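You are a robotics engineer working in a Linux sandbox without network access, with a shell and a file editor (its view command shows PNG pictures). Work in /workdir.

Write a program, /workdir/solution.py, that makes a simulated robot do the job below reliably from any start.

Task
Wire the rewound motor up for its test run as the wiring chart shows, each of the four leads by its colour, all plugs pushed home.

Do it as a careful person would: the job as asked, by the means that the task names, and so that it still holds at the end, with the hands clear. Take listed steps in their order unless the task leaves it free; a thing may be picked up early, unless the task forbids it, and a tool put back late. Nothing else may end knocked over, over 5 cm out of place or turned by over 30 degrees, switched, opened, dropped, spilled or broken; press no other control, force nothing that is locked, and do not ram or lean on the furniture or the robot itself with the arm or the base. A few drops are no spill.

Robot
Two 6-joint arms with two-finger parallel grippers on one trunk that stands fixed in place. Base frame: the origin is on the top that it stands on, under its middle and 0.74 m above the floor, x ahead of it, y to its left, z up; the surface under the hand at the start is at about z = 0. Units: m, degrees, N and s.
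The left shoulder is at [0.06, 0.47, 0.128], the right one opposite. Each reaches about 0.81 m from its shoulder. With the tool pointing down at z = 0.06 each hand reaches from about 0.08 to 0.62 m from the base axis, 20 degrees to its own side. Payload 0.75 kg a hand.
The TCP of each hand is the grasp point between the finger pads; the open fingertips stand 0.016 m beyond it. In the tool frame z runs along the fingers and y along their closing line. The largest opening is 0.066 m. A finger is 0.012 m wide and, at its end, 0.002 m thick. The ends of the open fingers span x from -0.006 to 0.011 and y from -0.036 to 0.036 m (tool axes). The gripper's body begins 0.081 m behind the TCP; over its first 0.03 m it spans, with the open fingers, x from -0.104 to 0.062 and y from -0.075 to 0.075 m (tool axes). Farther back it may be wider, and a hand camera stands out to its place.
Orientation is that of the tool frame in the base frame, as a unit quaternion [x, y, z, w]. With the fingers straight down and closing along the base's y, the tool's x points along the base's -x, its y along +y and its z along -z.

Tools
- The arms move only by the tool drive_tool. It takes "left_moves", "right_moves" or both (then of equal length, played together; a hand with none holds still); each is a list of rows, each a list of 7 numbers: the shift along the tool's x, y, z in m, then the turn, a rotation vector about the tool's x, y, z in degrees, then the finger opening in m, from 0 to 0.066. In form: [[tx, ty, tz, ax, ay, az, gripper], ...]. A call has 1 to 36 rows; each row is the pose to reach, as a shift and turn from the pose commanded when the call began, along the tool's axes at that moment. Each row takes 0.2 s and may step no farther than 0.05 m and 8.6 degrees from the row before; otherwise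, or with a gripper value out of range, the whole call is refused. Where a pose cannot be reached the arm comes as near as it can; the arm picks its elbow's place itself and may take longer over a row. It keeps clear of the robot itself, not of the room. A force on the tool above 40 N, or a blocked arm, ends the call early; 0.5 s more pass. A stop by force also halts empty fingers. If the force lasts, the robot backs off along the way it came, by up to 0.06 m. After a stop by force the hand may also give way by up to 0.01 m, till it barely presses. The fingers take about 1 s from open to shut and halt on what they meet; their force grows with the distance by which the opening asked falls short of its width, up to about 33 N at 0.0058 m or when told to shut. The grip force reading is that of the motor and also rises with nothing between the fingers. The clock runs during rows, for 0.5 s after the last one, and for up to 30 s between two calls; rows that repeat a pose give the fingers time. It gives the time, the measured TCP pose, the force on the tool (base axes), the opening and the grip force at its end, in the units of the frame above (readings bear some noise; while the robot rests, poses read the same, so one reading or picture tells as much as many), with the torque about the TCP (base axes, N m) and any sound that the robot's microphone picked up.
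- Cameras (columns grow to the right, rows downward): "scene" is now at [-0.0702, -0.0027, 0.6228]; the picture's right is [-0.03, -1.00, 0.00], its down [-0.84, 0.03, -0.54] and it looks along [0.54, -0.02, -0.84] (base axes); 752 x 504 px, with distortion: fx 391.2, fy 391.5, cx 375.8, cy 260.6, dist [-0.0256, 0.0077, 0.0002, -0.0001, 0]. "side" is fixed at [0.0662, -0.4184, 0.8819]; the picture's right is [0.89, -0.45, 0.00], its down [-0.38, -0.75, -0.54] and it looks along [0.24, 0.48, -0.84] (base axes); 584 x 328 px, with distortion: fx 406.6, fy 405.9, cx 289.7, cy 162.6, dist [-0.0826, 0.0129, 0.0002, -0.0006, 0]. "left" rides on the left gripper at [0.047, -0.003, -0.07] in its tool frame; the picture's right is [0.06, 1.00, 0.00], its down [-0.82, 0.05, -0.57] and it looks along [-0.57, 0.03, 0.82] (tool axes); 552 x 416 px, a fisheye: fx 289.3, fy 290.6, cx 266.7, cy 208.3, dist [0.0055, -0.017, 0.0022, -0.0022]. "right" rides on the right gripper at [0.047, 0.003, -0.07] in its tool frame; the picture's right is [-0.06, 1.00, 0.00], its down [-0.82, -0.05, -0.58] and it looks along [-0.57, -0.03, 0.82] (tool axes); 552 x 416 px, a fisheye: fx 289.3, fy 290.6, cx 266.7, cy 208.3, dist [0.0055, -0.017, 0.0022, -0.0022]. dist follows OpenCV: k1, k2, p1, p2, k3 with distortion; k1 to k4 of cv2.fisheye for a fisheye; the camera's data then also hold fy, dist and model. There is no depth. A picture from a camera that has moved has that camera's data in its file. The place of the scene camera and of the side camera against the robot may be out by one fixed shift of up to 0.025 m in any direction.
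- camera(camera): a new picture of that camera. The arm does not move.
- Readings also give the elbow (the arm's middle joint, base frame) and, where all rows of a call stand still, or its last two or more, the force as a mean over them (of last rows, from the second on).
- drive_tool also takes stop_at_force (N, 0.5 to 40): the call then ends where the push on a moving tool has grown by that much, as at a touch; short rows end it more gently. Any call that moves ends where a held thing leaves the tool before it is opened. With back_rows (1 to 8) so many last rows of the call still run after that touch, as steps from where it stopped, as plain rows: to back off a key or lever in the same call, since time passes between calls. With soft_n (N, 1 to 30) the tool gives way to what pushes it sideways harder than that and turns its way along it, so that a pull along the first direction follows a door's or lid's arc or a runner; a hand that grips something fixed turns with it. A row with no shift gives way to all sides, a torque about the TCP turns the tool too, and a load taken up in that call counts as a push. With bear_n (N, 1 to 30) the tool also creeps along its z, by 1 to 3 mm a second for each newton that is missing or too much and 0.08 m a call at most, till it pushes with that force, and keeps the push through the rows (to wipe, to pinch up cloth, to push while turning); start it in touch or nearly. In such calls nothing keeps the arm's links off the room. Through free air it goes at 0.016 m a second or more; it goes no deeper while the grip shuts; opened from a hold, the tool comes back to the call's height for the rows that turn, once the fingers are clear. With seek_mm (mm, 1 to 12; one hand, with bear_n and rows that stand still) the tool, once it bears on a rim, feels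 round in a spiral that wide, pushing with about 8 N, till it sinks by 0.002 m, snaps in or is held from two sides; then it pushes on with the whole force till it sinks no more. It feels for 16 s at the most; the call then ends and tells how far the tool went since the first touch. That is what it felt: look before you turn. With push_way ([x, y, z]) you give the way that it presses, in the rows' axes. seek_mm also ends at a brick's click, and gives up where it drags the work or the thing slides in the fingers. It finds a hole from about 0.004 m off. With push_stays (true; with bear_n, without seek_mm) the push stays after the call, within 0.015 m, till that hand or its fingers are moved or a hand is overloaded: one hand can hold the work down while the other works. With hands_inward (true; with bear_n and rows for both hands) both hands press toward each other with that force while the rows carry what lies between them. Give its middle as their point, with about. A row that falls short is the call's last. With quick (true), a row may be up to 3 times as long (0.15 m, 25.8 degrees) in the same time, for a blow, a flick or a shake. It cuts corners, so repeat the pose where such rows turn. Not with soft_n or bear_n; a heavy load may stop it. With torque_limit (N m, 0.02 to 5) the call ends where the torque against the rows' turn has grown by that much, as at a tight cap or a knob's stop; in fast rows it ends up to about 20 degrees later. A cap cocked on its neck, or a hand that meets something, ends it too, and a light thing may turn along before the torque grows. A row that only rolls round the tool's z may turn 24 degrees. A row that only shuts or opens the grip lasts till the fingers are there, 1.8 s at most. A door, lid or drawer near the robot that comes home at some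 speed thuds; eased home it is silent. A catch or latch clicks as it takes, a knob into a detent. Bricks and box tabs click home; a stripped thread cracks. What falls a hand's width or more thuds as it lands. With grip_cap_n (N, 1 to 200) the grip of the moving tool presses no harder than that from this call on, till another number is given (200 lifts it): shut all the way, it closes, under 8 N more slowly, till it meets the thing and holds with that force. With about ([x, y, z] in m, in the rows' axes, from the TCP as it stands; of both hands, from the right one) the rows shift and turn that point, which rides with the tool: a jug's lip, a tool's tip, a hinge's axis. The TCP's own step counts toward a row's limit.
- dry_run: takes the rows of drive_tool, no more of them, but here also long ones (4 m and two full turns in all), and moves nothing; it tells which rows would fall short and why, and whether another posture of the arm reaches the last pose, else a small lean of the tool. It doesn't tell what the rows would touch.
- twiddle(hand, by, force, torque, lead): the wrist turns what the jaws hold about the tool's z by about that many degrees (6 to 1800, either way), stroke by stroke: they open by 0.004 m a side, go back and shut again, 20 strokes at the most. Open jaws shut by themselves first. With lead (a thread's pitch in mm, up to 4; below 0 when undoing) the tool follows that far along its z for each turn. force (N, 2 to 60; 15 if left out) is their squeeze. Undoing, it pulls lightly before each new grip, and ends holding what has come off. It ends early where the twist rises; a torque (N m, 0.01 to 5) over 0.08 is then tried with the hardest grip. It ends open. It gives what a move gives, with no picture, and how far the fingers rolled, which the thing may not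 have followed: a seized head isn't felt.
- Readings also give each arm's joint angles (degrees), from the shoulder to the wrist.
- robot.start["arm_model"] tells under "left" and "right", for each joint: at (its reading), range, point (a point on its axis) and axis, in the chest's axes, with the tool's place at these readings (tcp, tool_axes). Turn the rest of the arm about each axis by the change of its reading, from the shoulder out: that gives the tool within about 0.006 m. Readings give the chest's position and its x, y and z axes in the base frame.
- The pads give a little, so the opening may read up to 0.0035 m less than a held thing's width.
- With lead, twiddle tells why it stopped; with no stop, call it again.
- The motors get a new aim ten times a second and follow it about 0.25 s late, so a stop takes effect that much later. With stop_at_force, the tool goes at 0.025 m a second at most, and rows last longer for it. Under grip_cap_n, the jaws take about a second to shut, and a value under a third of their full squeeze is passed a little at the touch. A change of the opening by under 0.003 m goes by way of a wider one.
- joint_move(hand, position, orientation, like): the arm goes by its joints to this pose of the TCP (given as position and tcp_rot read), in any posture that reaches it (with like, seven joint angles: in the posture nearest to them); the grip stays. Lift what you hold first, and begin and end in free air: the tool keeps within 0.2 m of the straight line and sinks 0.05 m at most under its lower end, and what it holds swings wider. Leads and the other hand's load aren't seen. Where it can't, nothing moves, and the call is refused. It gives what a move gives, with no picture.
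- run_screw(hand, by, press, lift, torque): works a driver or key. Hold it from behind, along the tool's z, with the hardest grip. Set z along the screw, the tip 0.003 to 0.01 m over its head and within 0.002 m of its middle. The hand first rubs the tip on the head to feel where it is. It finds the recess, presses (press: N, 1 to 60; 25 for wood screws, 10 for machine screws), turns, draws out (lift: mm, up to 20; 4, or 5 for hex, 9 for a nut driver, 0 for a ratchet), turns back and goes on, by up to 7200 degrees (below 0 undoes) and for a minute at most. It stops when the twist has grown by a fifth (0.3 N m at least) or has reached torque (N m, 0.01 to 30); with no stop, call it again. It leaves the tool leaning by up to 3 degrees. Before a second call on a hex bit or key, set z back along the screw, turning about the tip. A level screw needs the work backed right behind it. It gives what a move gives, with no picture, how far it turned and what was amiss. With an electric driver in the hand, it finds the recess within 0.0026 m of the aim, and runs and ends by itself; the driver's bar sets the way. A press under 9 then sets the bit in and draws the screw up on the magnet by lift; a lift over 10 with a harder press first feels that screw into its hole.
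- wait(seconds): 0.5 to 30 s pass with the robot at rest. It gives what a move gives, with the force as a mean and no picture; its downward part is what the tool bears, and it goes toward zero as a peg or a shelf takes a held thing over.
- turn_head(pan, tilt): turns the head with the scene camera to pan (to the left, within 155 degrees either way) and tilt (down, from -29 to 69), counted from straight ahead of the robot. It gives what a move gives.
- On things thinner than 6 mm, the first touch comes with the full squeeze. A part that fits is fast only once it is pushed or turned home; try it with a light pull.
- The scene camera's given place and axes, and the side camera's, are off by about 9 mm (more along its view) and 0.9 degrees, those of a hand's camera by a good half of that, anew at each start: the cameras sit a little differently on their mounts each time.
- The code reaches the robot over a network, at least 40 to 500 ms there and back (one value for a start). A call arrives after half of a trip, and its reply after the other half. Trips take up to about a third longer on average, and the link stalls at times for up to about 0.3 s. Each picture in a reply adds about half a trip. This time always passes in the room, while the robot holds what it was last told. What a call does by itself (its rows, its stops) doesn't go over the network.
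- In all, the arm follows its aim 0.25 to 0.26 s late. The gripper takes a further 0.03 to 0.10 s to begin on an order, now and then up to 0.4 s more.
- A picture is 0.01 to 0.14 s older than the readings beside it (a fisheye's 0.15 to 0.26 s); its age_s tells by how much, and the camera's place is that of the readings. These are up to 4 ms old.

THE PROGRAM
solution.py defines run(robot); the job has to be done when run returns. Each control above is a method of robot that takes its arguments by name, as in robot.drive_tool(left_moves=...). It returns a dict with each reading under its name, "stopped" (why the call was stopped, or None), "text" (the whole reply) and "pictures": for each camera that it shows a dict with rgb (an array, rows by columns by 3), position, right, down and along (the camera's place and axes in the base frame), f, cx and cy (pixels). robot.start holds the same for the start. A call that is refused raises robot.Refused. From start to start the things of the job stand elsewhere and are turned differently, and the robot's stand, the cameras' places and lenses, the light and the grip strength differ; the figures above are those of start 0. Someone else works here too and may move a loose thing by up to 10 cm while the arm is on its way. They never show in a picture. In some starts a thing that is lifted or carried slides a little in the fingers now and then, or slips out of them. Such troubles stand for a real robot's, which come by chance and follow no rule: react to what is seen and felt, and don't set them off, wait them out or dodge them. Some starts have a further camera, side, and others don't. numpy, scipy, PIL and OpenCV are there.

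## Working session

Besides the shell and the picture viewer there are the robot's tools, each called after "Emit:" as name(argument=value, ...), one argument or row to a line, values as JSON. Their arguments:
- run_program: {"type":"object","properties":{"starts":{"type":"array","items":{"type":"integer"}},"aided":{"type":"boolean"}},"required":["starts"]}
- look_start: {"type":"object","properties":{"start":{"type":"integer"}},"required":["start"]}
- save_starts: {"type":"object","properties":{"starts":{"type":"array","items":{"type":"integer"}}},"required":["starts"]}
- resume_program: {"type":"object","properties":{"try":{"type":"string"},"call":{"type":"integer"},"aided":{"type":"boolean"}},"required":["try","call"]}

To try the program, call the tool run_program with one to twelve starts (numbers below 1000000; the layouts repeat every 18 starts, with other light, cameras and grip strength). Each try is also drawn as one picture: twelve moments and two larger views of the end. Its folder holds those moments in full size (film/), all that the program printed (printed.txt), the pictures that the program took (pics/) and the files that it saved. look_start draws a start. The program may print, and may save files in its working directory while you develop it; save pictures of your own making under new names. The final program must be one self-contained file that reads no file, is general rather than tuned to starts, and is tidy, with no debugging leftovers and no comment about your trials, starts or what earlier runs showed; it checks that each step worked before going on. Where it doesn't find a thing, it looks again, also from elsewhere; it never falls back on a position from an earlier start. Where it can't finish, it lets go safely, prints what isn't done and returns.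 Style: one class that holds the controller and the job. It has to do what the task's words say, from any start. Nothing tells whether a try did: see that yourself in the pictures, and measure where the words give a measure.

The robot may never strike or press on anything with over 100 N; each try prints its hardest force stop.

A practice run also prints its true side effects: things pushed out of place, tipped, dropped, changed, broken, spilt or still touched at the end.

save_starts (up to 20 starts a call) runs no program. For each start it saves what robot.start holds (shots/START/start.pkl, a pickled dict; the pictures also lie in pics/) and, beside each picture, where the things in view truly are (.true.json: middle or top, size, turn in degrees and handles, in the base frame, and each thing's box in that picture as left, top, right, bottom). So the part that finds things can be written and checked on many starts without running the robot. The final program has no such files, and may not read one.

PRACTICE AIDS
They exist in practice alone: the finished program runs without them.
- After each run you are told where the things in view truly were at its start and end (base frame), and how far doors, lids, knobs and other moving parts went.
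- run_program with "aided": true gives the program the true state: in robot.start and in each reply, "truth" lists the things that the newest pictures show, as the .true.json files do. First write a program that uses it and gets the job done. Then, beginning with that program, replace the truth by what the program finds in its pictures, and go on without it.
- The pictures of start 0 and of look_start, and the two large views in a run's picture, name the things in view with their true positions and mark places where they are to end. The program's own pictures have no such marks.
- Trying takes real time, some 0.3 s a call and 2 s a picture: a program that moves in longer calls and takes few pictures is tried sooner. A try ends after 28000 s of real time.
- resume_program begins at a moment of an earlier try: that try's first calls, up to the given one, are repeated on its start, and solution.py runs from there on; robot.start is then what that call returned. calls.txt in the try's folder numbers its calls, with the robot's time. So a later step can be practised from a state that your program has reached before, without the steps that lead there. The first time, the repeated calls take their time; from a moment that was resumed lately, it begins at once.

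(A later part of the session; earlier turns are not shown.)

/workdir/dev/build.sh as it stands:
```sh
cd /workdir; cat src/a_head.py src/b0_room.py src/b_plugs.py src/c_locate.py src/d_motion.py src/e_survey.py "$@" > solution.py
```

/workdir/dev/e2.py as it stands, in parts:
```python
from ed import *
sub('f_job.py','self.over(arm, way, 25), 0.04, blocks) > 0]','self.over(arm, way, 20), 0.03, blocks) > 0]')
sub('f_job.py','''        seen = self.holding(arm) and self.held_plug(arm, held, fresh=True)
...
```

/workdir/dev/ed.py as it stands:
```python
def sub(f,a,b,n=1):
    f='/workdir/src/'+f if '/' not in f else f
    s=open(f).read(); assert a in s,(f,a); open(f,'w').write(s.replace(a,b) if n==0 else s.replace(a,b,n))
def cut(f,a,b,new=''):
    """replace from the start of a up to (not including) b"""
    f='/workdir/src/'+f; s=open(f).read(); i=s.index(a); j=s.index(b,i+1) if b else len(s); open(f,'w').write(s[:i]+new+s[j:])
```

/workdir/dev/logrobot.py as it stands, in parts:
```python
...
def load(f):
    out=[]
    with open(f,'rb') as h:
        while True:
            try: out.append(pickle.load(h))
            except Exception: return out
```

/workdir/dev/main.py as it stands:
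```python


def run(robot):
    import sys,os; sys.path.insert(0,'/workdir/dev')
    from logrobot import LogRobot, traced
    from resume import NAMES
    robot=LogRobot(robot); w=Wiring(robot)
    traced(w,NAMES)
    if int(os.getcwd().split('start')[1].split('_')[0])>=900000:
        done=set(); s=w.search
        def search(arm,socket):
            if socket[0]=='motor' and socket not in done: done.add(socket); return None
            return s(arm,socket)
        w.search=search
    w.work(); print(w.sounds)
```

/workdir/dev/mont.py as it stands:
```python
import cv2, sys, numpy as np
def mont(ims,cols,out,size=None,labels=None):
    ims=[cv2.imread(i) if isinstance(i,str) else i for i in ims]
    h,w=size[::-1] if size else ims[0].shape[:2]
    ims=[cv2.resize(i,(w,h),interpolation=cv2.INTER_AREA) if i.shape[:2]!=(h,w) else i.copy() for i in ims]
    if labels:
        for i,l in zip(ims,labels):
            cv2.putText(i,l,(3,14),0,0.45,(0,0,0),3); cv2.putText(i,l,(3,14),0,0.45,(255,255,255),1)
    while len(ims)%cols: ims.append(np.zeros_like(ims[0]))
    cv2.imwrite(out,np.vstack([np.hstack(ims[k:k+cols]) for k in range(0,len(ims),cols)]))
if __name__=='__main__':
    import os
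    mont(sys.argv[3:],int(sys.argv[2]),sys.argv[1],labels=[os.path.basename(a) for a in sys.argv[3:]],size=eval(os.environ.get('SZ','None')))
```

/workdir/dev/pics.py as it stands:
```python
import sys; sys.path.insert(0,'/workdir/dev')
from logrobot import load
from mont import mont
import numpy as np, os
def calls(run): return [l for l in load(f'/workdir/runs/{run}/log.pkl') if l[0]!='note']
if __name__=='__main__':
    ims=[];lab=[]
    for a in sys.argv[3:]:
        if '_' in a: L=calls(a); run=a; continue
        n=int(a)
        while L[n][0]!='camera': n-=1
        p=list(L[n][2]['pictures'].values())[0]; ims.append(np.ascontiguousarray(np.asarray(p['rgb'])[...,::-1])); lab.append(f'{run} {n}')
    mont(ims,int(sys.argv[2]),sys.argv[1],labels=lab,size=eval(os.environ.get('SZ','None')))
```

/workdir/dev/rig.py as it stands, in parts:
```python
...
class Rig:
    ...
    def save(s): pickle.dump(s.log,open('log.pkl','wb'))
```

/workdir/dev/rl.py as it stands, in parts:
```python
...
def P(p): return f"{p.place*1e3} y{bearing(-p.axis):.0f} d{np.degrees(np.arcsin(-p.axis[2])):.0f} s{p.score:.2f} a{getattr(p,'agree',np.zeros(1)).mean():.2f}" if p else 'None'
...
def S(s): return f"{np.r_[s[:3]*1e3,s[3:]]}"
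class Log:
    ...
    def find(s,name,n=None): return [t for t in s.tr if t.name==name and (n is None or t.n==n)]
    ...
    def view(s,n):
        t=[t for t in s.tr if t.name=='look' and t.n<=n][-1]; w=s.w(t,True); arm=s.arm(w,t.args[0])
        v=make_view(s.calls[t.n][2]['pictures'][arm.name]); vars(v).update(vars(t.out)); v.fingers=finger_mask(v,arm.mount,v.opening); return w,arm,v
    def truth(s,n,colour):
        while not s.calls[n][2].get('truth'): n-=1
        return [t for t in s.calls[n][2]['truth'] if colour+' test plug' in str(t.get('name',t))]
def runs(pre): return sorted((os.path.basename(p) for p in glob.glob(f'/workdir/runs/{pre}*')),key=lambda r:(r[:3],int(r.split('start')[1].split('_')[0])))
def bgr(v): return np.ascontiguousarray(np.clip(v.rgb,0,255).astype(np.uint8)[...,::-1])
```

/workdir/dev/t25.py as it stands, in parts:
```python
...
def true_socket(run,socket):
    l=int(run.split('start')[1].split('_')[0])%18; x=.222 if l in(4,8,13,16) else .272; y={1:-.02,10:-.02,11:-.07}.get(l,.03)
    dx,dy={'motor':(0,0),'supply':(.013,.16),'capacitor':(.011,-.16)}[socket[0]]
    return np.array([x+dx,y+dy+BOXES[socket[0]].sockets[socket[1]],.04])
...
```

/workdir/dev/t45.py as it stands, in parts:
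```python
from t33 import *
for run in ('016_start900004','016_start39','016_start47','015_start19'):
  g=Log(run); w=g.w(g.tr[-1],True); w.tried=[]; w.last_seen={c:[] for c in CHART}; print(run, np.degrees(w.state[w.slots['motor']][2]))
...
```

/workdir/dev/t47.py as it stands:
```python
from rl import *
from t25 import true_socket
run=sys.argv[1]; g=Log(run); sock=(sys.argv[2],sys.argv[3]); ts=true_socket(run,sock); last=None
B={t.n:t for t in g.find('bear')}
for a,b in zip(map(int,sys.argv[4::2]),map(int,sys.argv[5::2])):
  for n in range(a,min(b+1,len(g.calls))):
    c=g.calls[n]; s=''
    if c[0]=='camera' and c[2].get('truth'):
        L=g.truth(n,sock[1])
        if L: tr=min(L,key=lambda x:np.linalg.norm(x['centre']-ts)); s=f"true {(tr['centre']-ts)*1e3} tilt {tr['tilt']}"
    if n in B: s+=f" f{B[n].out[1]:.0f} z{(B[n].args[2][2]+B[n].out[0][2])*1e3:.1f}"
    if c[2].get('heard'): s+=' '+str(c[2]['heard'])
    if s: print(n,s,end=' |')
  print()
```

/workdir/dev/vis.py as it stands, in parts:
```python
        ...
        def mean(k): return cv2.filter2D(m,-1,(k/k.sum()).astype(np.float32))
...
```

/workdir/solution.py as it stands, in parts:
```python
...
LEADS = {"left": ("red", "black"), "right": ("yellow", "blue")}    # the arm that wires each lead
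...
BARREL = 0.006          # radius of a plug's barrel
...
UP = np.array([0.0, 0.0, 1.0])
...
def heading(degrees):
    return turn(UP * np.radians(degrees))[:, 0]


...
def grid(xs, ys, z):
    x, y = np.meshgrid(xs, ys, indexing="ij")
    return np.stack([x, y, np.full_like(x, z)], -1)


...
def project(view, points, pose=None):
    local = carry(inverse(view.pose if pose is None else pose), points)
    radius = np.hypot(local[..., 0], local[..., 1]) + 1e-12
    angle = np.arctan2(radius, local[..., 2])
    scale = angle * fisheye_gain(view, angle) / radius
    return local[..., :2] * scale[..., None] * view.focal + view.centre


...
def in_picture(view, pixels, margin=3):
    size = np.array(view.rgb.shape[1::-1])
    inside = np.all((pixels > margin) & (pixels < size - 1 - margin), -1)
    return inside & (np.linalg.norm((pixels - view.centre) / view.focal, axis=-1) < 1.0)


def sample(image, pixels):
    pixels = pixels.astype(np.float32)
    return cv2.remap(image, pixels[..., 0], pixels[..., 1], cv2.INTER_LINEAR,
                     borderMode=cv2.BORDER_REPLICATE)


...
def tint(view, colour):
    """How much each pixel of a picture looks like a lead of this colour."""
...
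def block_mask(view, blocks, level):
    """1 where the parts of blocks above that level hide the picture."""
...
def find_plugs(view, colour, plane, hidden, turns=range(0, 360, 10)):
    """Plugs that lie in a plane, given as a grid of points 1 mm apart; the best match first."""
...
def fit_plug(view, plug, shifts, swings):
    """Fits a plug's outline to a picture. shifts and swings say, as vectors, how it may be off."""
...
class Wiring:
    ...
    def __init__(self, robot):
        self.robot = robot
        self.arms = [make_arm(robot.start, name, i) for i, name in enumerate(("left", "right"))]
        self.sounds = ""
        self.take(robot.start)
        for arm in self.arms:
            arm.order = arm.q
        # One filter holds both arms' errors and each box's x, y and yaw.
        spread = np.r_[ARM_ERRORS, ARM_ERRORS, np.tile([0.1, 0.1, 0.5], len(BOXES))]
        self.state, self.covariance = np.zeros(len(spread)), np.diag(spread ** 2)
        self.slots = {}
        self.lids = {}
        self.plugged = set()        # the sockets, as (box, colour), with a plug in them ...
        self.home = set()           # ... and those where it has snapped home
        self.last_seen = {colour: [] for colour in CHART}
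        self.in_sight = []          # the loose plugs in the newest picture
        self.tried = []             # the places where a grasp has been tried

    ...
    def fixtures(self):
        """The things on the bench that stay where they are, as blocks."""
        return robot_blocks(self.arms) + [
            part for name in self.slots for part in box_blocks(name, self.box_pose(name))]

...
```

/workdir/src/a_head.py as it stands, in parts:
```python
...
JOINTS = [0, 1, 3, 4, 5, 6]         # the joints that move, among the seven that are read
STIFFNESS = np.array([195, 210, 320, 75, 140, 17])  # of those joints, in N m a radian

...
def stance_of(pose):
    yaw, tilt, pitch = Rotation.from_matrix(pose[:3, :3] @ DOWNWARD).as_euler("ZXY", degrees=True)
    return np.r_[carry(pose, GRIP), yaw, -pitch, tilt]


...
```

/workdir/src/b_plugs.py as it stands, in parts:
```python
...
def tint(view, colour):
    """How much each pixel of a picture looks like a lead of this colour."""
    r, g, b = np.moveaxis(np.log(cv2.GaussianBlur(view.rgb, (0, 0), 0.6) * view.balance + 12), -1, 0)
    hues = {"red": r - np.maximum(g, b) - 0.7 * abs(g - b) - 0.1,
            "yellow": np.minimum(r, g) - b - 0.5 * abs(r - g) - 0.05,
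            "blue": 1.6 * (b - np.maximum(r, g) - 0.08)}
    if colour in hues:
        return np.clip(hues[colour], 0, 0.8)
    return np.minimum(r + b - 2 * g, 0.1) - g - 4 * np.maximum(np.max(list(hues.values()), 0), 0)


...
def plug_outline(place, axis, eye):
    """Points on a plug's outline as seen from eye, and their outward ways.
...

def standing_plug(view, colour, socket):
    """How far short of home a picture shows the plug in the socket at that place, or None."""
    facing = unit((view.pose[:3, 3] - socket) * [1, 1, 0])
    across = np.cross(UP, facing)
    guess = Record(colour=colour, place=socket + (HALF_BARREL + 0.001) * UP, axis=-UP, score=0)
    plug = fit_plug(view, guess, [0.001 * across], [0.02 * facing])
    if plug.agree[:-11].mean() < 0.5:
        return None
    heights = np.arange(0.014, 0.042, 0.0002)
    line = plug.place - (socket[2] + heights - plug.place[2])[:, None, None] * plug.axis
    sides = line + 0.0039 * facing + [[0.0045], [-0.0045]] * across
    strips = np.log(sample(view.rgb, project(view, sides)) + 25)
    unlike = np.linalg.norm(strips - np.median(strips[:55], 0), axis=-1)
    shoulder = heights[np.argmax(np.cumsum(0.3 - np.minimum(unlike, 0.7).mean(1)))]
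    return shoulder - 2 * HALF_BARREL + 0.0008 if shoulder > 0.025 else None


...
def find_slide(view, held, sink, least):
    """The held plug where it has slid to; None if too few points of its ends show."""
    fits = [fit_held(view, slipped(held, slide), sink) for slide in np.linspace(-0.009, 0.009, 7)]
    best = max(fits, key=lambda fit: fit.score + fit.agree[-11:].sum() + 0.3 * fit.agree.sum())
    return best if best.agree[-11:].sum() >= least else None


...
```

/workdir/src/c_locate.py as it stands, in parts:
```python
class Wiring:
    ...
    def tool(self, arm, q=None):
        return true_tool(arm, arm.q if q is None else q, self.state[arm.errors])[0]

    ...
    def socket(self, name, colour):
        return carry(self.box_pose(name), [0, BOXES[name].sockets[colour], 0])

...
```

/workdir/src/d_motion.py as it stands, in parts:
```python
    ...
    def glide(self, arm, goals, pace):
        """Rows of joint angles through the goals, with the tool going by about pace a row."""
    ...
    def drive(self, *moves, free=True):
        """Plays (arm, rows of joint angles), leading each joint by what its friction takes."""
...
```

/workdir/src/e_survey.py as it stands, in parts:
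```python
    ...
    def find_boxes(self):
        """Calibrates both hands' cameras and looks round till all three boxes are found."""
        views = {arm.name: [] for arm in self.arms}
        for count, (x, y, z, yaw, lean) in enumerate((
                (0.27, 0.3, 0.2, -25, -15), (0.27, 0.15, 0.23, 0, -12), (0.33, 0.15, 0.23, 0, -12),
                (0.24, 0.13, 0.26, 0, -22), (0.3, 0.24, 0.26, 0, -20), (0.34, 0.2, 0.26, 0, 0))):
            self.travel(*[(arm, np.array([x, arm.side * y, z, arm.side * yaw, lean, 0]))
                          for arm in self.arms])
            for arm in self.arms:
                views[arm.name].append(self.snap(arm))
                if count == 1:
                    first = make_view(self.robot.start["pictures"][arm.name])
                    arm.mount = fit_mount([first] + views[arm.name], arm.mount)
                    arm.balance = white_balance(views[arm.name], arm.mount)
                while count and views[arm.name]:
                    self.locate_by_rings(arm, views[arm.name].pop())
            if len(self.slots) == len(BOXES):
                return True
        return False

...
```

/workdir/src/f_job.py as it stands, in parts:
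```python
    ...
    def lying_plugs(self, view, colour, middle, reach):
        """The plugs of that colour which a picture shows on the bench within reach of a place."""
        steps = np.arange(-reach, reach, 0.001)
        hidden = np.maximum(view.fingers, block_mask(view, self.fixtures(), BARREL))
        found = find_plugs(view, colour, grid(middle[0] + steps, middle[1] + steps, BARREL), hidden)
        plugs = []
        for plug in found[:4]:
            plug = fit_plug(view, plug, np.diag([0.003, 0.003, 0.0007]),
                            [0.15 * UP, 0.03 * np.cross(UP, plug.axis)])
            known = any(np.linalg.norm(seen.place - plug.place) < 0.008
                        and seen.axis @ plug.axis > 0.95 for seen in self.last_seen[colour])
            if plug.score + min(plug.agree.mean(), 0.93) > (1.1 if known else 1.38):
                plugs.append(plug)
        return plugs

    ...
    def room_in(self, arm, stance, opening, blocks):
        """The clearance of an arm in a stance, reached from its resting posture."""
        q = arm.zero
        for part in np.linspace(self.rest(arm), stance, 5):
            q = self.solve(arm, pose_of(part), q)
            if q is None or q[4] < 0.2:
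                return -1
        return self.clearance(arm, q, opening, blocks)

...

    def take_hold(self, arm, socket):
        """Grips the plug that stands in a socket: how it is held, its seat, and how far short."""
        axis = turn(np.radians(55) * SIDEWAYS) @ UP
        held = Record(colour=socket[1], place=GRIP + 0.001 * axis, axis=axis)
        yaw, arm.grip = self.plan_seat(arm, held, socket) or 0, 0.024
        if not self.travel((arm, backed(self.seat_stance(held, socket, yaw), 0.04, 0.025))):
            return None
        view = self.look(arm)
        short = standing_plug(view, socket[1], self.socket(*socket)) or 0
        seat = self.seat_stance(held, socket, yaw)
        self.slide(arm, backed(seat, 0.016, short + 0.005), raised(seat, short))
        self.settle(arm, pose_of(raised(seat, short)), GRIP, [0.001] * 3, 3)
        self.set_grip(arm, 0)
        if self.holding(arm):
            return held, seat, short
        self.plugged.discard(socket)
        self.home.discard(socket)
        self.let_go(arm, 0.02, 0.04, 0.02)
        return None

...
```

View /workdir/v/a.png

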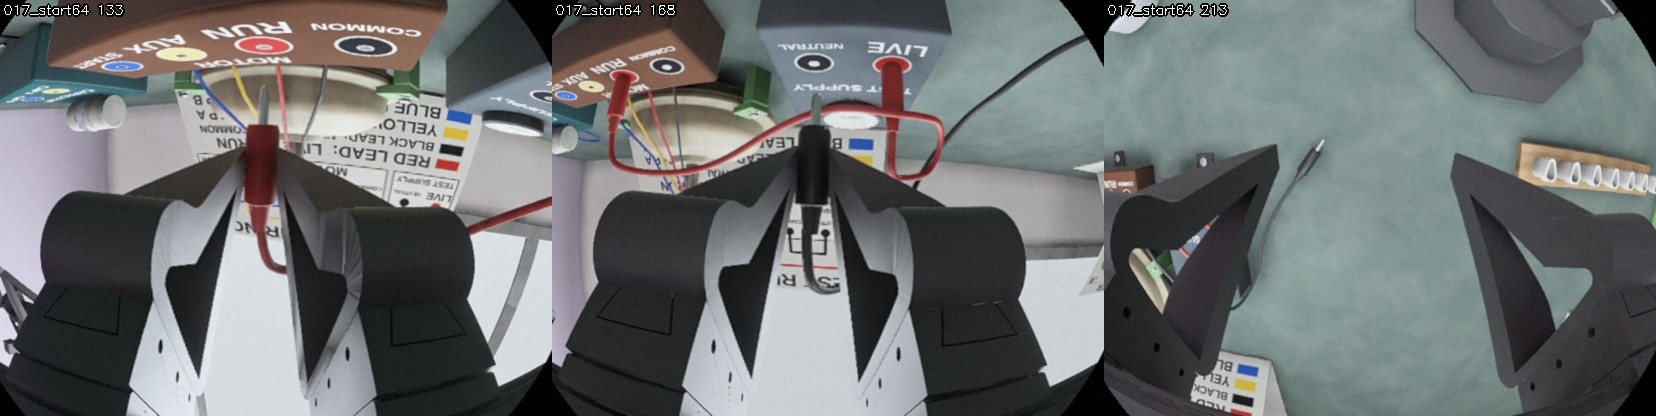

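```bash
cd /workdir; SZ="(414,312)" python3 dev/pics.py v/a.png 4 017_start60 152 154 160 221 225 233 017_start66 276 282 354 360 83 91; cd dev; python3 notes.py 017_start60 150 166 | cut -c1-150;  python3 notes.py 017_start60 218 242 | cut -c1-150
```

```text
# 017_start60
152 scan bla[266.2 349.8   6.1] y-52 d0 s0.81 a0.66
152 choose_grasp [266.8 349.1   5.6 -51.7 -30.    0. ] o26
154 choose_grasp None
156 scan bla[266.5 346.9   6. ] y-51 d1 s1.00 a0.83
156 choose_grasp [267.1 346.1   5.5 -51.3 -25.    0. ] o26
158 scan bla[268.8 344.    5.8] y-52 d-0 s0.81 a0.40
158 choose_grasp [269.4 343.2   5.3 -51.7 -25.    0. ] o26
160 choose_grasp None
162 scan bla[267.8 347.6   5.9] y-55 d-2 s0.98 a0.74
162 choose_grasp [268.4 346.8   5.4 -54.8 -25.    0. ] o26
164 choose_grasp None
166 scan bla[268.  347.1   6.1] y-54 d0 s0.98 a0.74
166 choose_grasp None

# 017_start60
220 scan bla[320.5 391.2   5.9] y-75 d1 s0.89 a0.74
220 choose_grasp [320.7 390.3   5.4 -75.1 -30.    0. ] o26
223 scan bla[320.7 390.5   5.7] y-76 d1 s0.74 a0.37
223 choose_grasp [320.9 389.6   5.2 -75.8 -30.    0. ] o26
225 choose_grasp None
228 scan bla[320.8 391.1   6. ] y-75 d1 s0.75 a0.86
228 choose_grasp [321.1 390.1   5.5 -75.1 -30.    0. ] o26
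231 scan bla[321.6 390.5   5.8] y-76 d1 s0.64 a0.51
231 choose_grasp [321.8 389.5   5.3 -76.  -30.    0. ] o26
233 choose_grasp None
236 scan bla[320.8 390.8   5.9] y-75 d1 s0.81 a0.80
236 choose_grasp [321.1 389.9   5.4 -74.9 -30.    0. ] o26
239 choose_grasp None
242 scan bla[320.4 391.5   5.9] y-74 d-0 s0.77 a0.83
242 choose_grasp None
```

View /workdir/v/a.png

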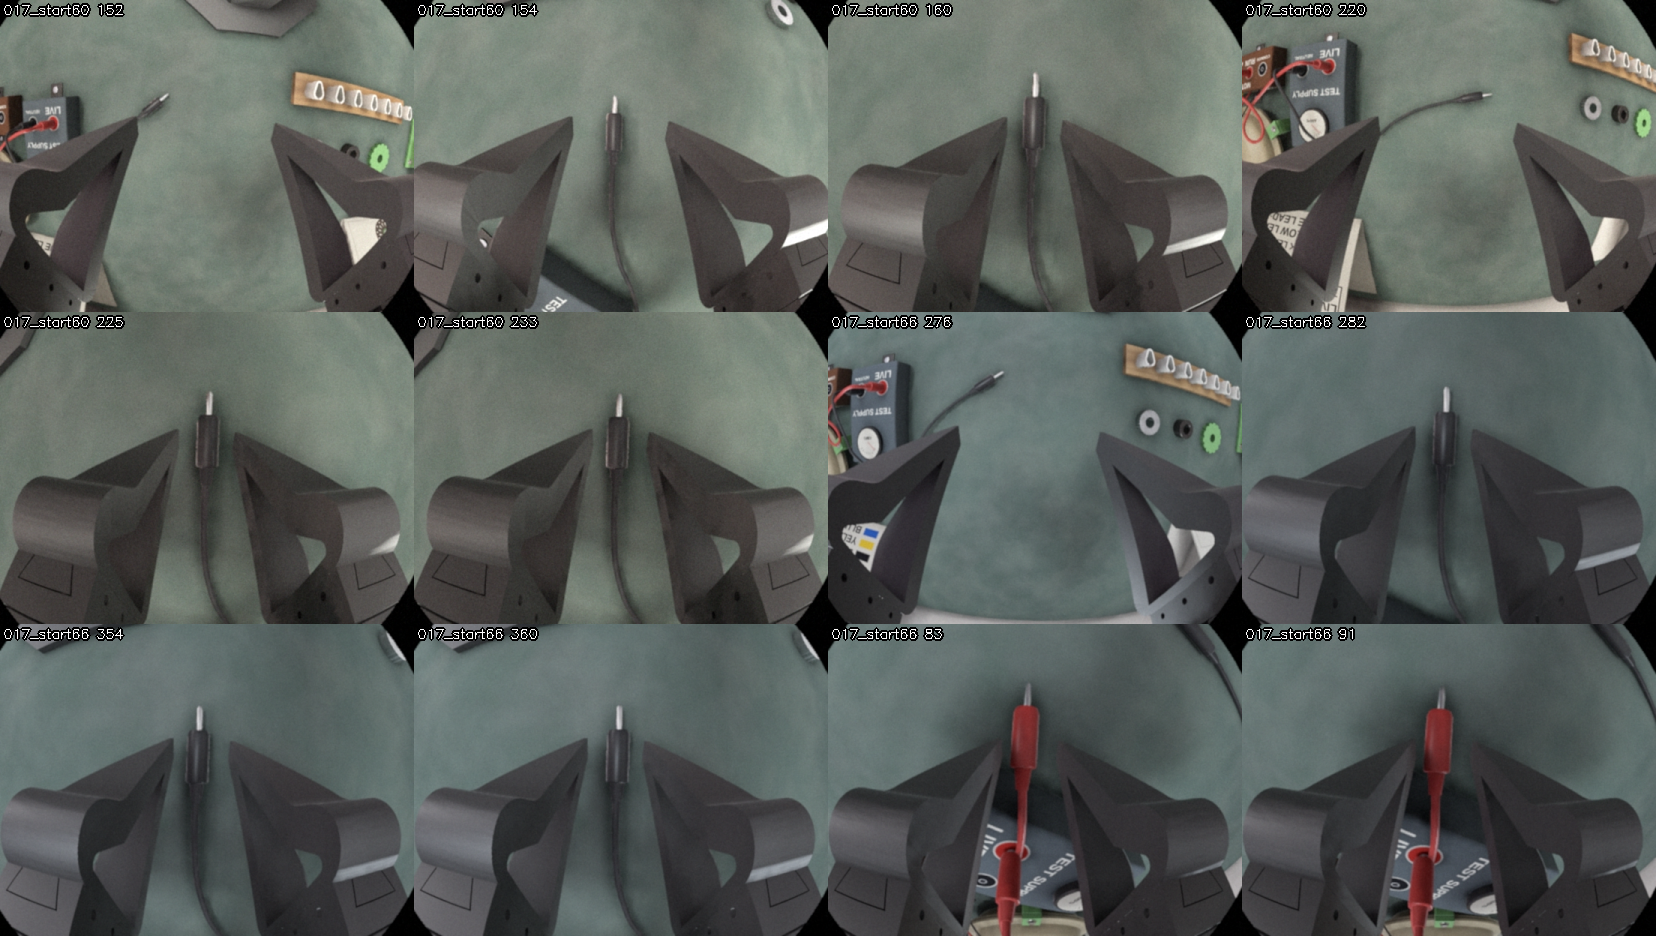

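```bash
cd /workdir/dev && cat > mkscans.py <<'E'
from rl import *
D=[]
for run in runs('015')+runs('016')+runs('017')+sum([runs(a) for a in sys.argv[1:]],[]):
    g=Log(run)
    for t in g.find('scan'):
        if run=='016_start900004' and t.n>560: continue
        w,arm,v=g.view(t.n); b=pickle.loads(t.before)
        v.rgb=v.rgb.astype(np.uint8); hidden=np.maximum(v.fingers, block_mask(v, w.fixtures(), BARREL)).astype(np.uint8); v.fingers=v.fingers.astype(np.uint8)
        D.append(Record(run=run,n=t.n,view=v,hidden=hidden,middle=t.args[1],reach=t.args[2],arm=arm.name,last=b['last_seen'],plugged=w.plugged,truth={c:g.truth(t.n,c) for c in LEADS[arm.name]}))
pickle.dump(D,open('/tmp/scans.pkl','wb')); print(len(D)); print(D[0].truth['red'][0])
E
python3 mkscans.py; cat > t48.py <<'E'
from rl import *
import solution
D=pickle.load(open('/tmp/scans.pkl','rb'))
ims=[];lab=[]
for run,n in (('017_start60',154),('017_start60',160),('017_start60',225),('017_start66',282),('017_start66',354),('017_start62',190)):
    d=[d for d in D if d.run==run and d.n==n][0]; v=Record(**vars(d.view)); v.rgb=v.rgb.astype(np.float32)
    steps=np.arange(-d.reach,d.reach,.001); f=find_plugs(v,'black',grid(d.middle[0]+steps,d.middle[1]+steps,BARREL),d.hidden.astype(np.float32))
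    f=[fit_plug(v,p,np.diag([0.003,0.003,0.0007]),[0.15*UP,0.03*np.cross(UP,p.axis)]) for p in f[:2]]
    print(run,n,[P(p) for p in f],[np.array(t['centre'])*1e3 for t in d.truth['black']])
    c=project(v,d.middle).astype(int); sl=np.s_[max(0,c[1]-65):c[1]+65,c[0]-35:c[0]+35]
    T=tint(v,'black')[sl]; T=np.clip((T-T.min())/(np.ptp(T))*255,0,255).astype(np.uint8)
    ims.append(cv2.resize(np.hstack([bgr(v)[sl],np.dstack([T]*3)]),None,fx=3,fy=3,interpolation=cv2.INTER_CUBIC)); lab.append(f'{run} {n}')
mont(ims,3,'/workdir/v/a.png',labels=lab)
E
python3 t48.py
```

```text
837
{'name': 'red test plug', 'centre': [0.259, 0.293, 0.006], 'size': [0.012, 0.012, 0.052], 'yaw': -110.0, 'tilt': 90, 'foot_top_z': [0.0, 0.012]}
017_start60 154 ['[266.6 347.2   6. ] y-52 d-0 s0.86 a0.20', '[299.3 300.4   6. ] y125 d0 s0.34 a0.29'] [array([266., 350.,   6.]), array([285., 169.,  52.])]
017_start60 160 ['[270.5 340.2   6.2] y-52 d0 s0.61 a0.34', '[275.2 330.3   5.9] y111 d-0 s0.36 a0.23'] [array([266., 350.,   6.]), array([285., 169.,  52.])]
017_start60 225 ['[321.7 386.7   5.9] y-75 d0 s0.67 a0.11', '[324.5 374.9   6.1] y108 d1 s0.32 a0.40'] [array([322., 394.,   6.]), array([286., 169.,  52.])]
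017_start66 282 ['[296.  340.7   5.7] y-60 d0 s0.66 a0.14', '[340.4 278.    6. ] y-71 d0 s0.30 a0.11'] [array([282., 351.,   6.]), array([285., 169.,  52.])]
017_start66 354 ['[259.2 363.2   5.9] y-63 d0 s0.45 a0.11', '[252.5 374.3   5.6] y-54 d0 s0.42 a0.51'] [array([242., 378.,   6.]), array([285., 169.,  52.])]
017_start62 190 ['[257.3 365.4   6. ] y-70 d0 s0.56 a0.09', '[260.3 349.3   6.1] y90 d0 s0.38 a0.29'] [array([269., 365.,   6.])]
```

View /workdir/v/a.png

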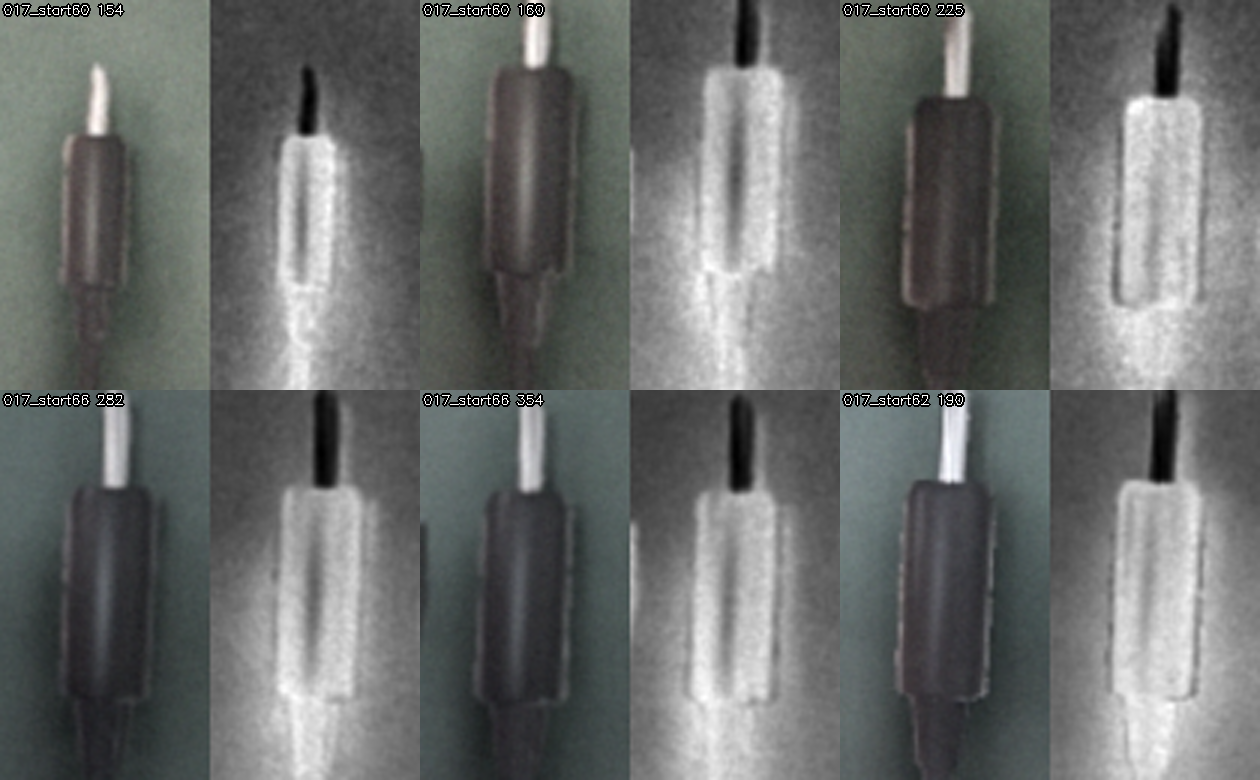

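```bash
cd /workdir/dev && cat > t49.py <<'E'
from rl import *
import solution
from multiprocessing import Pool
cv2.setNumThreads(1)
D=[d for d in pickle.load(open('/tmp/scans.pkl','rb')) if d.arm=='left']
old=solution.tint
def mk(a,b,cap):
    def tint(view, colour):
        r, g, bl = np.moveaxis(np.log(cv2.GaussianBlur(view.rgb, (0, 0), 0.6) * view.balance + 12), -1, 0)
        hues = [r - np.maximum(g, bl) - 0.7 * abs(g - bl) - 0.1, np.minimum(r, g) - bl - 0.5 * abs(r - g) - 0.05, 1.6 * (bl - np.maximum(r, g) - 0.08)]
        return a*np.minimum(r + bl - 2 * g, cap) - b*g - 4 * np.maximum(np.max(hues, 0), 0)
    return tint
def one(arg):
    i,par=arg; d=D[i]; solution.tint=mk(*par) if par else old
    v=Record(**vars(d.view)); v.rgb=v.rgb.astype(np.float32); v.fingers=v.fingers.astype(np.float32); hid=d.hidden.astype(np.float32)
    steps=np.arange(-d.reach,d.reach,.001); f=find_plugs(v,'black',grid(d.middle[0]+steps,d.middle[1]+steps,BARREL),hid)
    f=[fit_plug(v,p,np.diag([0.003,0.003,0.0007]),[0.15*UP,0.03*np.cross(UP,p.axis)]) for p in f[:4]]
    out=[]; used=set()
    for t in d.truth['black']:
        c=np.array(t['centre'])
        if c[2]>.012: continue
        near=[k for k,p in enumerate(f) if np.linalg.norm(p.place-c)<.024 and k not in used]
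        px=project(v,c+np.array([[heading(a)*.022 for a in range(0,360,45)]]))
        vis=(in_picture(v,px)&(sample(hid,px)<.5)).mean()>.95 and abs(c-d.middle)[:2].max()<d.reach-.04 or (d.reach<.2 and np.linalg.norm(c-d.middle)<.024)
        if near: used.add(near[0])
        if vis: out.append((i,1,d.reach,*((f[near[0]].score,f[near[0]].agree.mean()) if near else (0,0))))
    out+=[(i,0,d.reach,p.score,p.agree.mean()) for k,p in enumerate(f) if k not in used]
    return out
if __name__=='__main__':
  for par in eval(sys.argv[1]):
    with Pool(2) as pool: R=np.array(sum(pool.map(one,[(i,par) for i in range(len(D))]),[]))
    np.save('/tmp/R.npy',R); print(par)
    for r in (.25,.13,.07):
        T=R[(R[:,1]==1)&(R[:,2]==r)]; F=R[(R[:,1]==0)&(R[:,2]==r)]
        f=lambda x:' '.join(f'{a:.2f}' for a in x)
        print(' ',r,len(T),'score',f(np.percentile(T[:,3],[0,2,5,20,50])),'agree',f(np.percentile(T[:,4],[2,10,50])),'| false',f(np.sort(F[:,3])[::-1][:5]),'sum',f(np.sort(F[:,3]+F[:,4])[::-1][:4]))
E
time python3 t49.py "[None,(1.5,.7,.1),(2,.5,.1),(2,.5,.05)]"
```

```text
None
  0.25 226 score 0.50 0.57 0.66 0.77 0.90 agree 0.54 0.69 0.94 | false 0.77 0.72 0.72 0.71 0.70 sum 1.54 1.51 1.42 1.41
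  0.13 85 score 0.51 0.52 0.57 0.71 0.87 agree 0.18 0.31 0.69 | false 0.76 0.75 0.69 0.68 0.66 sum 1.28 1.13 1.10 1.08
  0.07 65 score 0.45 0.46 0.48 0.63 0.78 agree 0.09 0.14 0.66 | false 0.72 0.71 0.68 0.62 0.62 sum 1.15 1.01 0.96 0.94
(1.5, 0.7, 0.1)
  0.25 226 score 0.52 0.63 0.68 0.80 0.92 agree 0.57 0.71 0.94 | false 0.83 0.75 0.75 0.71 0.70 sum 1.60 1.56 1.54 1.50
  0.13 85 score 0.58 0.60 0.65 0.79 0.90 agree 0.27 0.41 0.74 | false 0.77 0.77 0.74 0.70 0.68 sum 1.34 1.23 1.13 1.06
  0.07 65 score 0.50 0.54 0.58 0.72 0.83 agree 0.09 0.20 0.66 | false 0.74 0.73 0.72 0.66 0.64 sum 1.13 1.07 0.99 0.97
(2, 0.5, 0.1)
  0.25 226 score 0.53 0.66 0.71 0.82 0.93 agree 0.59 0.74 0.94 | false 0.75 0.74 0.72 0.71 0.71 sum 1.65 1.61 1.58 1.57
  0.13 85 score 0.54 0.63 0.69 0.83 0.92 agree 0.33 0.49 0.77 | false 0.78 0.77 0.77 0.72 0.67 sum 1.37 1.14 1.14 1.09
  0.07 65 score 0.56 0.63 0.66 0.78 0.86 agree 0.27 0.30 0.69 | false 0.78 0.73 0.69 0.68 0.68 sum 1.25 1.04 0.96 0.93
(2, 0.5, 0.05)
  0.25 226 score 0.50 0.66 0.70 0.82 0.93 agree 0.59 0.73 0.94 | false 0.76 0.74 0.72 0.71 0.71 sum 1.66 1.61 1.58 1.57
  0.13 85 score 0.54 0.63 0.69 0.81 0.91 agree 0.34 0.47 0.77 | false 0.79 0.78 0.78 0.72 0.68 sum 1.39 1.24 1.21 1.09
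  0.07 65 score 0.56 0.60 0.66 0.75 0.84 agree 0.24 0.31 0.66 | false 0.79 0.73 0.70 0.69 0.67 sum 1.21 1.10 0.99 0.93
real	1m33.684s
user	3m1.539s
sys	0m1.072s
```

```bash
cd /workdir/dev && cat > t50.py <<'E'
from t49 import *
R=np.load('/tmp/R.npy'); solution.tint=mk(2,.5,.1)
F=R[R[:,1]==0]; F=F[np.argsort(-F[:,3]-F[:,4])][:14]; T=R[R[:,1]==1]; T=T[np.argsort(T[:,3]+T[:,4]-.3*(T[:,2]>.2))][:14]
ims=[];lab=[]
for r in list(F)+list(T):
    d=D[int(r[0])]; v=Record(**vars(d.view)); v.rgb=v.rgb.astype(np.float32)
    steps=np.arange(-d.reach,d.reach,.001); f=find_plugs(v,'black',grid(d.middle[0]+steps,d.middle[1]+steps,BARREL),d.hidden.astype(np.float32))
    p=min(f[:4],key=lambda p:abs(p.score-r[3])); p=fit_plug(v,p,np.diag([0.003,0.003,0.0007]),[0.15*UP,0.03*np.cross(UP,p.axis)])
    c=project(v,p.place); s=np.linalg.norm(p.place-v.pose[:3,3])/290*200/.085
    im=cv2.warpAffine(bgr(v),np.array([[s,0,100-s*c[0]],[0,s,100-s*c[1]]]),(200,200))
    for x,a in zip(project(v,plug_outline(p.place,p.axis,v.pose[:3,3])[0]),p.agree): cv2.circle(im,tuple(((x-c)*s+100).round().astype(int)),1,(0,255,0) if a else (0,0,255),-1)
    ims.append(im); lab.append(f'{d.run[9:]}/{d.n} {p.score:.2f} {p.agree.mean():.2f}')
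mont(ims,7,'/workdir/v/a.png',labels=lab)
E
python3 t50.py
```

```text
(no output)
```

View /workdir/v/a.png

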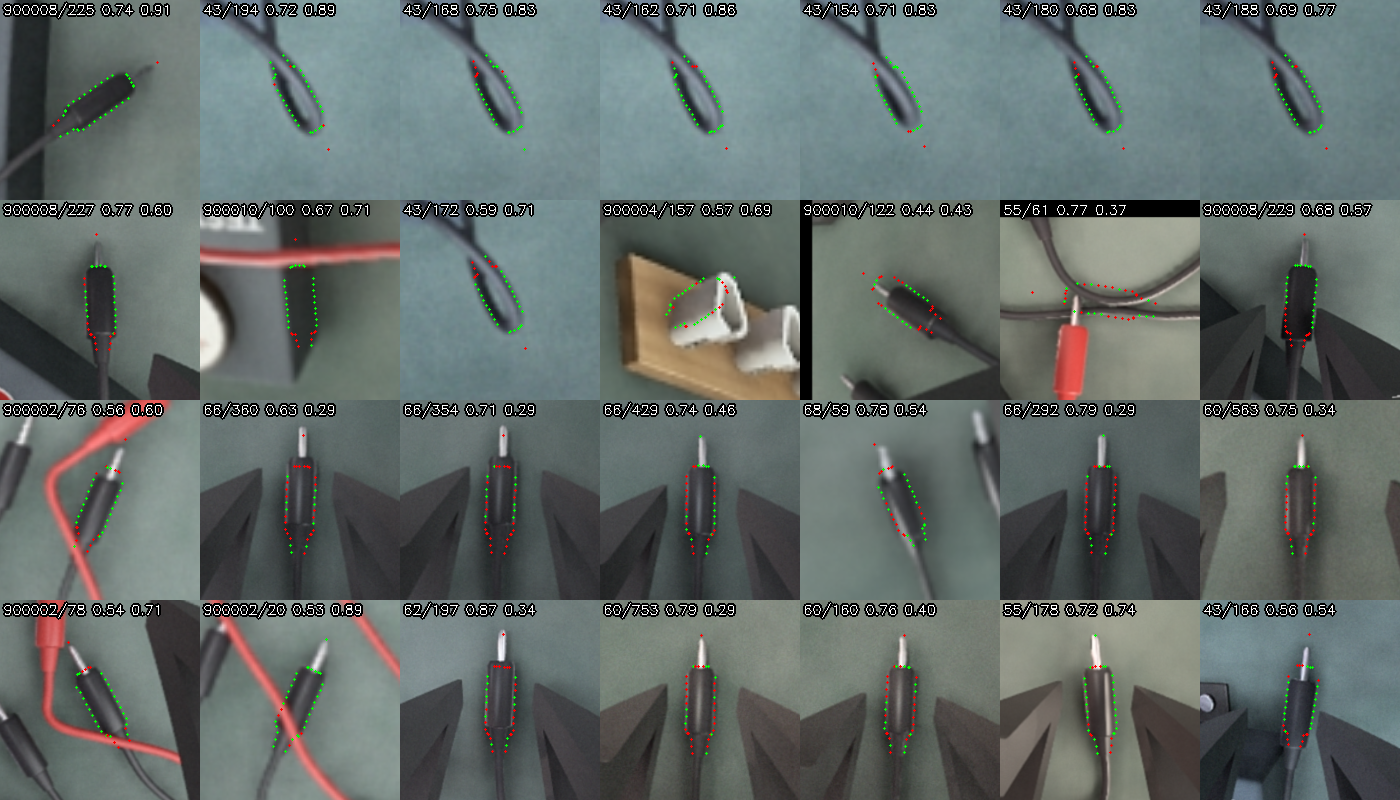

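```bash
cd /workdir/dev && cat > t51.py <<'E'
from rl import *
from t25 import true_socket
A=[]
for run in sum([runs(a) for a in sys.argv[1:]],[]):
  g=Log(run)
  for t in g.find('inspect')+g.find('take_hold'):
    for l in [l for l in g.find('look') if t.n0<l.n<=t.n]:
        w,arm,v=g.view(l.n)
        for s in ([t.args[1]] if t.name=='take_hold' else [(t.args[1],c) for c in LEADS[arm.name]]):
            if s not in w.plugged: continue
            ts=true_socket(run,s); L=g.truth(l.n,s[1])
            if not L: continue
            tr=min(L,key=lambda x:np.linalg.norm(x['centre']-ts)); r=standing_plug(v,s[1],w.socket(*s)); z=(tr['centre'][2]-.052)*1e3
            A.append((z,np.nan if r is None else r*1e3,s[1]=='black',t.name=='take_hold'))
            if z>1.5 or (r is not None and abs(r*1e3-z)>1.3): print(run[4:],l.n,s[1],f'{z:.0f} {A[-1][1]:.1f}',end=' | ')
A=np.array(A); print()
for b in (0,1):
  for h in (0,1):
    X=A[(abs(A[:,0])<1.5)&(A[:,2]==b)&(A[:,3]==h),1]; print('black',b,'hold',h,len(X),'none',np.isnan(X).sum(),np.nanpercentile(X,[0,5,50,95,100]))
E
python3 t51.py 016 017
cat > e3.py <<'E'
from ed import *
cut('b_plugs.py','    r, g, b = np.moveaxis','    hues =','''    smooth = cv2.GaussianBlur(view.rgb, (0, 0), 0.6)
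    r, g, b = np.moveaxis(np.log(smooth * view.balance + 12), -1, 0)
''')
sub('b_plugs.py','''    return np.minimum(r + b - 2 * g, 0.1) - g - 4 * np.maximum(np.max(list(hues.values()), 0), 0)
''','''    coloured = np.maximum(np.max(list(hues.values()), 0), 0)
    return 2 * np.minimum(r + b - 2 * g, 0.1) - 0.5 * g - 4 * coloured
''')
sub('b_plugs.py','''def standing_plug''','''def support(fit):
    """How well a picture bears a fitted outline out, above all at its ends."""
    return fit.agree[-11:].sum() + 0.3 * fit.agree.sum()


def fit_lying(view, plug):
    """Fits the outline of a plug on the bench, which may lie a little ahead or behind."""
    guesses = [Record(**{**vars(plug), "place": plug.place + slide * plug.axis})
               for slide in (0, 0.003, -0.003)]
    shifts, swings = np.diag([0.003, 0.003, 0.0007]), [0.15 * UP, 0.03 * np.cross(UP, plug.axis)]
    return max((fit_plug(view, guess, shifts, swings) for guess in guesses), key=support)


def standing_plug''')
sub('b_plugs.py','fit.score + fit.agree[-11:].sum() + 0.3 * fit.agree.sum())','fit.score + support(fit))')
cut('f_job.py','        for plug in found[:4]:','        return plugs','''        for plug in (fit_lying(view, guess) for guess in found[:4]):
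            known = any(np.linalg.norm(seen.place - plug.place) < 0.012
                        and seen.axis @ plug.axis > 0.95 for seen in self.last_seen[colour])
            if plug.score + min(plug.agree.mean(), 0.93) > (0.9 if known else 1.38):
                plugs.append(plug)
''')
sub('a_head.py','''STIFFNESS =''','''EASY = np.radians([45, 0, 90, 0, 90, 45])   # a posture over the bench, well within their ranges
STIFFNESS =''')
sub('f_job.py','''        q = arm.zero
''','''        q = EASY
''')
sub('e_survey.py','''        views = {arm.name: [] for arm in self.arms}
''','''        views = {arm.name: [] for arm in self.arms}
        self.drive(*[(arm, self.glide(arm, [EASY], 0.035)) for arm in self.arms])
''')
E
python3 e3.py && cd .. && sh dev/build.sh src/f_job.py dev/main.py && cd dev && python3 t51.py 016 017; python3 - <<'E'
from rl import *
g=Log('017_start65'); w=g.w(g.tr[0])
for a in w.arms: print(S(stance_of(w.tool(a,EASY))))
E
```

```text
start39 438 blue 7 6.2 | start43 134 black 4 3.2 | start43 209 black 3 2.8 | start45 456 black 6 5.8 | start47 453 red 0 -1.8 | start900004 137 red 7 6.4 | start900004 274 black 5 4.4 | start55 97 red 7 6.4 | start60 98 red 7 6.2 | start64 419 black 4 3.2 | start64 421 black 4 3.4 | start64 423 black 4 3.6 | start64 425 black 4 4.4 | start64 427 black 4 3.2 | start64 193 black 3 3.0 | start64 427 black 4 3.2 | start66 61 red 3 2.8 | start66 116 red 3 2.8 | start66 220 red 5 4.6 | start67 321 blue 5 5.0 | 
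black 0 hold 0 140 none 4 [-1.8 -0.2  0.2  0.7  1. ]
black 0 hold 1 15 none 0 [-0.4 -0.4  0.   0.3  0.4]
black 1 hold 0 43 none 3 [-0.4 -0.   0.2  0.6  0.6]
black 1 hold 1 12 none 0 [-0.2 -0.2 -0.2  0.1  0.2]
start39 438 blue 7 6.2 | start43 134 black 4 3.2 | start43 209 black 3 2.8 | start45 456 black 6 5.8 | start47 453 red 0 -1.8 | start900004 137 red 7 6.4 | start900004 274 black 5 4.4 | start55 97 red 7 6.4 | start60 98 red 7 6.2 | start64 419 black 4 3.2 | start64 421 black 4 3.4 | start64 423 black 4 3.6 | start64 425 black 4 4.4 | start64 427 black 4 3.2 | start64 193 black 3 3.0 | start64 427 black 4 3.2 | start66 61 red 3 2.8 | start66 116 red 3 2.8 | start66 220 red 5 4.6 | start67 321 blue 5 5.0 | 
black 0 hold 0 140 none 4 [-1.8 -0.2  0.2  0.7  1. ]
black 0 hold 1 15 none 0 [-0.4 -0.4  0.   0.3  0.4]
black 1 hold 0 43 none 3 [-0.4 -0.   0.2  0.6  0.6]
black 1 hold 1 12 none 0 [-0.2 -0.2 -0.2  0.1  0.2]
[312.3 215.7 216.1   0.1   0.   -0. ]
[ 312.3 -215.9  216.1   -0.     0.    -0. ]
```

```bash
cd /workdir/dev && cat > t52.py <<'E'
from rl import *
ims=[];lab=[]
for run,n,s in eval(sys.argv[1]):
    g=Log(run); w,arm,v=g.view(n); c=project(v,w.socket(*s)+.015*UP); k=2.2
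    ims.append(cv2.warpAffine(bgr(v),np.array([[k,0,150-k*c[0]],[0,k,120-k*c[1]]]),(300,300),flags=cv2.INTER_CUBIC)); lab.append(f'{run} {n}')
mont(ims,4,'/workdir/v/a.png',labels=lab)
E
python3 t52.py "[('017_start66',61,('supply','red')),('017_start66',116,('supply','red')),('016_start43',134,('supply','black')),('016_start43',209,('supply','black')),('017_start66',220,('motor','red')),('017_start67',321,('motor','blue')),('017_start55',97,('motor','red')),('017_start60',98,('motor','red'))]"; python3 t47.py 017_start66 supply red 36 77;  python3 t47.py 016_start43 supply black 110 152; python3 t47.py 017_start67 motor blue 295 336
```

```text
36 true [ 1.  1. 39.] tilt 0 |38  f-0 z74.3 |39  f0 z73.6 |40  f0 z72.3 |41  f0 z71.1 |42  f-1 z69.1 |43  f-0 z67.7 |44  f1 z66.5 |45  f1 z64.2 |46  f1 z62.6 |47  f3 z62.0 |48  f4 z61.6 |49  f7 z61.5 |50  f8 z61.0 |51  f11 z60.9 |52  f11 z59.6 |53  f13 z58.7 |54  f14 z57.8 |55  f16 z57.7 |56  f18 z57.5 |57  f1 z57.2 snap |61 true [-0.  0. 15.] tilt 2 |64  f2 z58.4 |65  f5 z58.4 |66  f7 z58.4 |67  f9 z58.4 |68  f12 z58.4 |69  f13 z57.6 |70  f15 z57.0 |71  f17 z57.0 |72  f19 z57.0 |73  f1 z56.7 |
110 true [-0. -1. 40.] tilt 1 |112  f-1 z72.7 |113  f-1 z71.1 |114  f-2 z68.9 |115  f-2 z66.9 |116  f-1 z65.1 |117  f-0 z64.1 |118  f1 z62.9 |119  f1 z61.4 |120  f3 z60.3 |121  f4 z59.9 |122  f6 z59.7 |123  f9 z59.6 |124  f10 z59.1 |125  f12 z58.7 |126  f14 z58.2 |127  f16 z57.9 |128  f18 z57.5 |129  f19 z57.2 |130  f2 z57.2 |134 true [-0.  0. 16.] tilt 1 |140  f1 z57.5 |141  f3 z57.6 |142  f5 z57.5 |143  f7 z57.5 |144  f9 z57.1 |145  f11 z56.7 |146  f13 z56.6 |147  f15 z56.3 |148  f17 z56.2 |149  f19 z56.1 |150  f2 z56.0 |
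297 true [-43. -16.  64.] tilt 8 |299 true [-4. -2. 37.] tilt 11 |301  f-0 z75.6 |302  f-0 z74.1 |303  f-0 z72.4 |304  f-0 z71.2 |305  f2 z70.8 |306  f4 z70.8 |307  f5 z70.2 |308  f6 z68.8 |309  f7 z67.0 |310  f8 z65.6 |311  f10 z65.5 |312  f12 z65.4 |313  f14 z65.4 |314  f15 z64.7 |315  f17 z64.5 |316  f19 z63.7 |317  f1 z63.4 |321 true [ 0. -1. 17.] tilt 1 |326  f1 z59.1 |327  f3 z59.0 |328  f5 z58.9 |329  f6 z58.2 |330  f8 z57.7 |331  f7 z53.5 snap |332  f11 z53.6 |333  f1 z53.4 |
```

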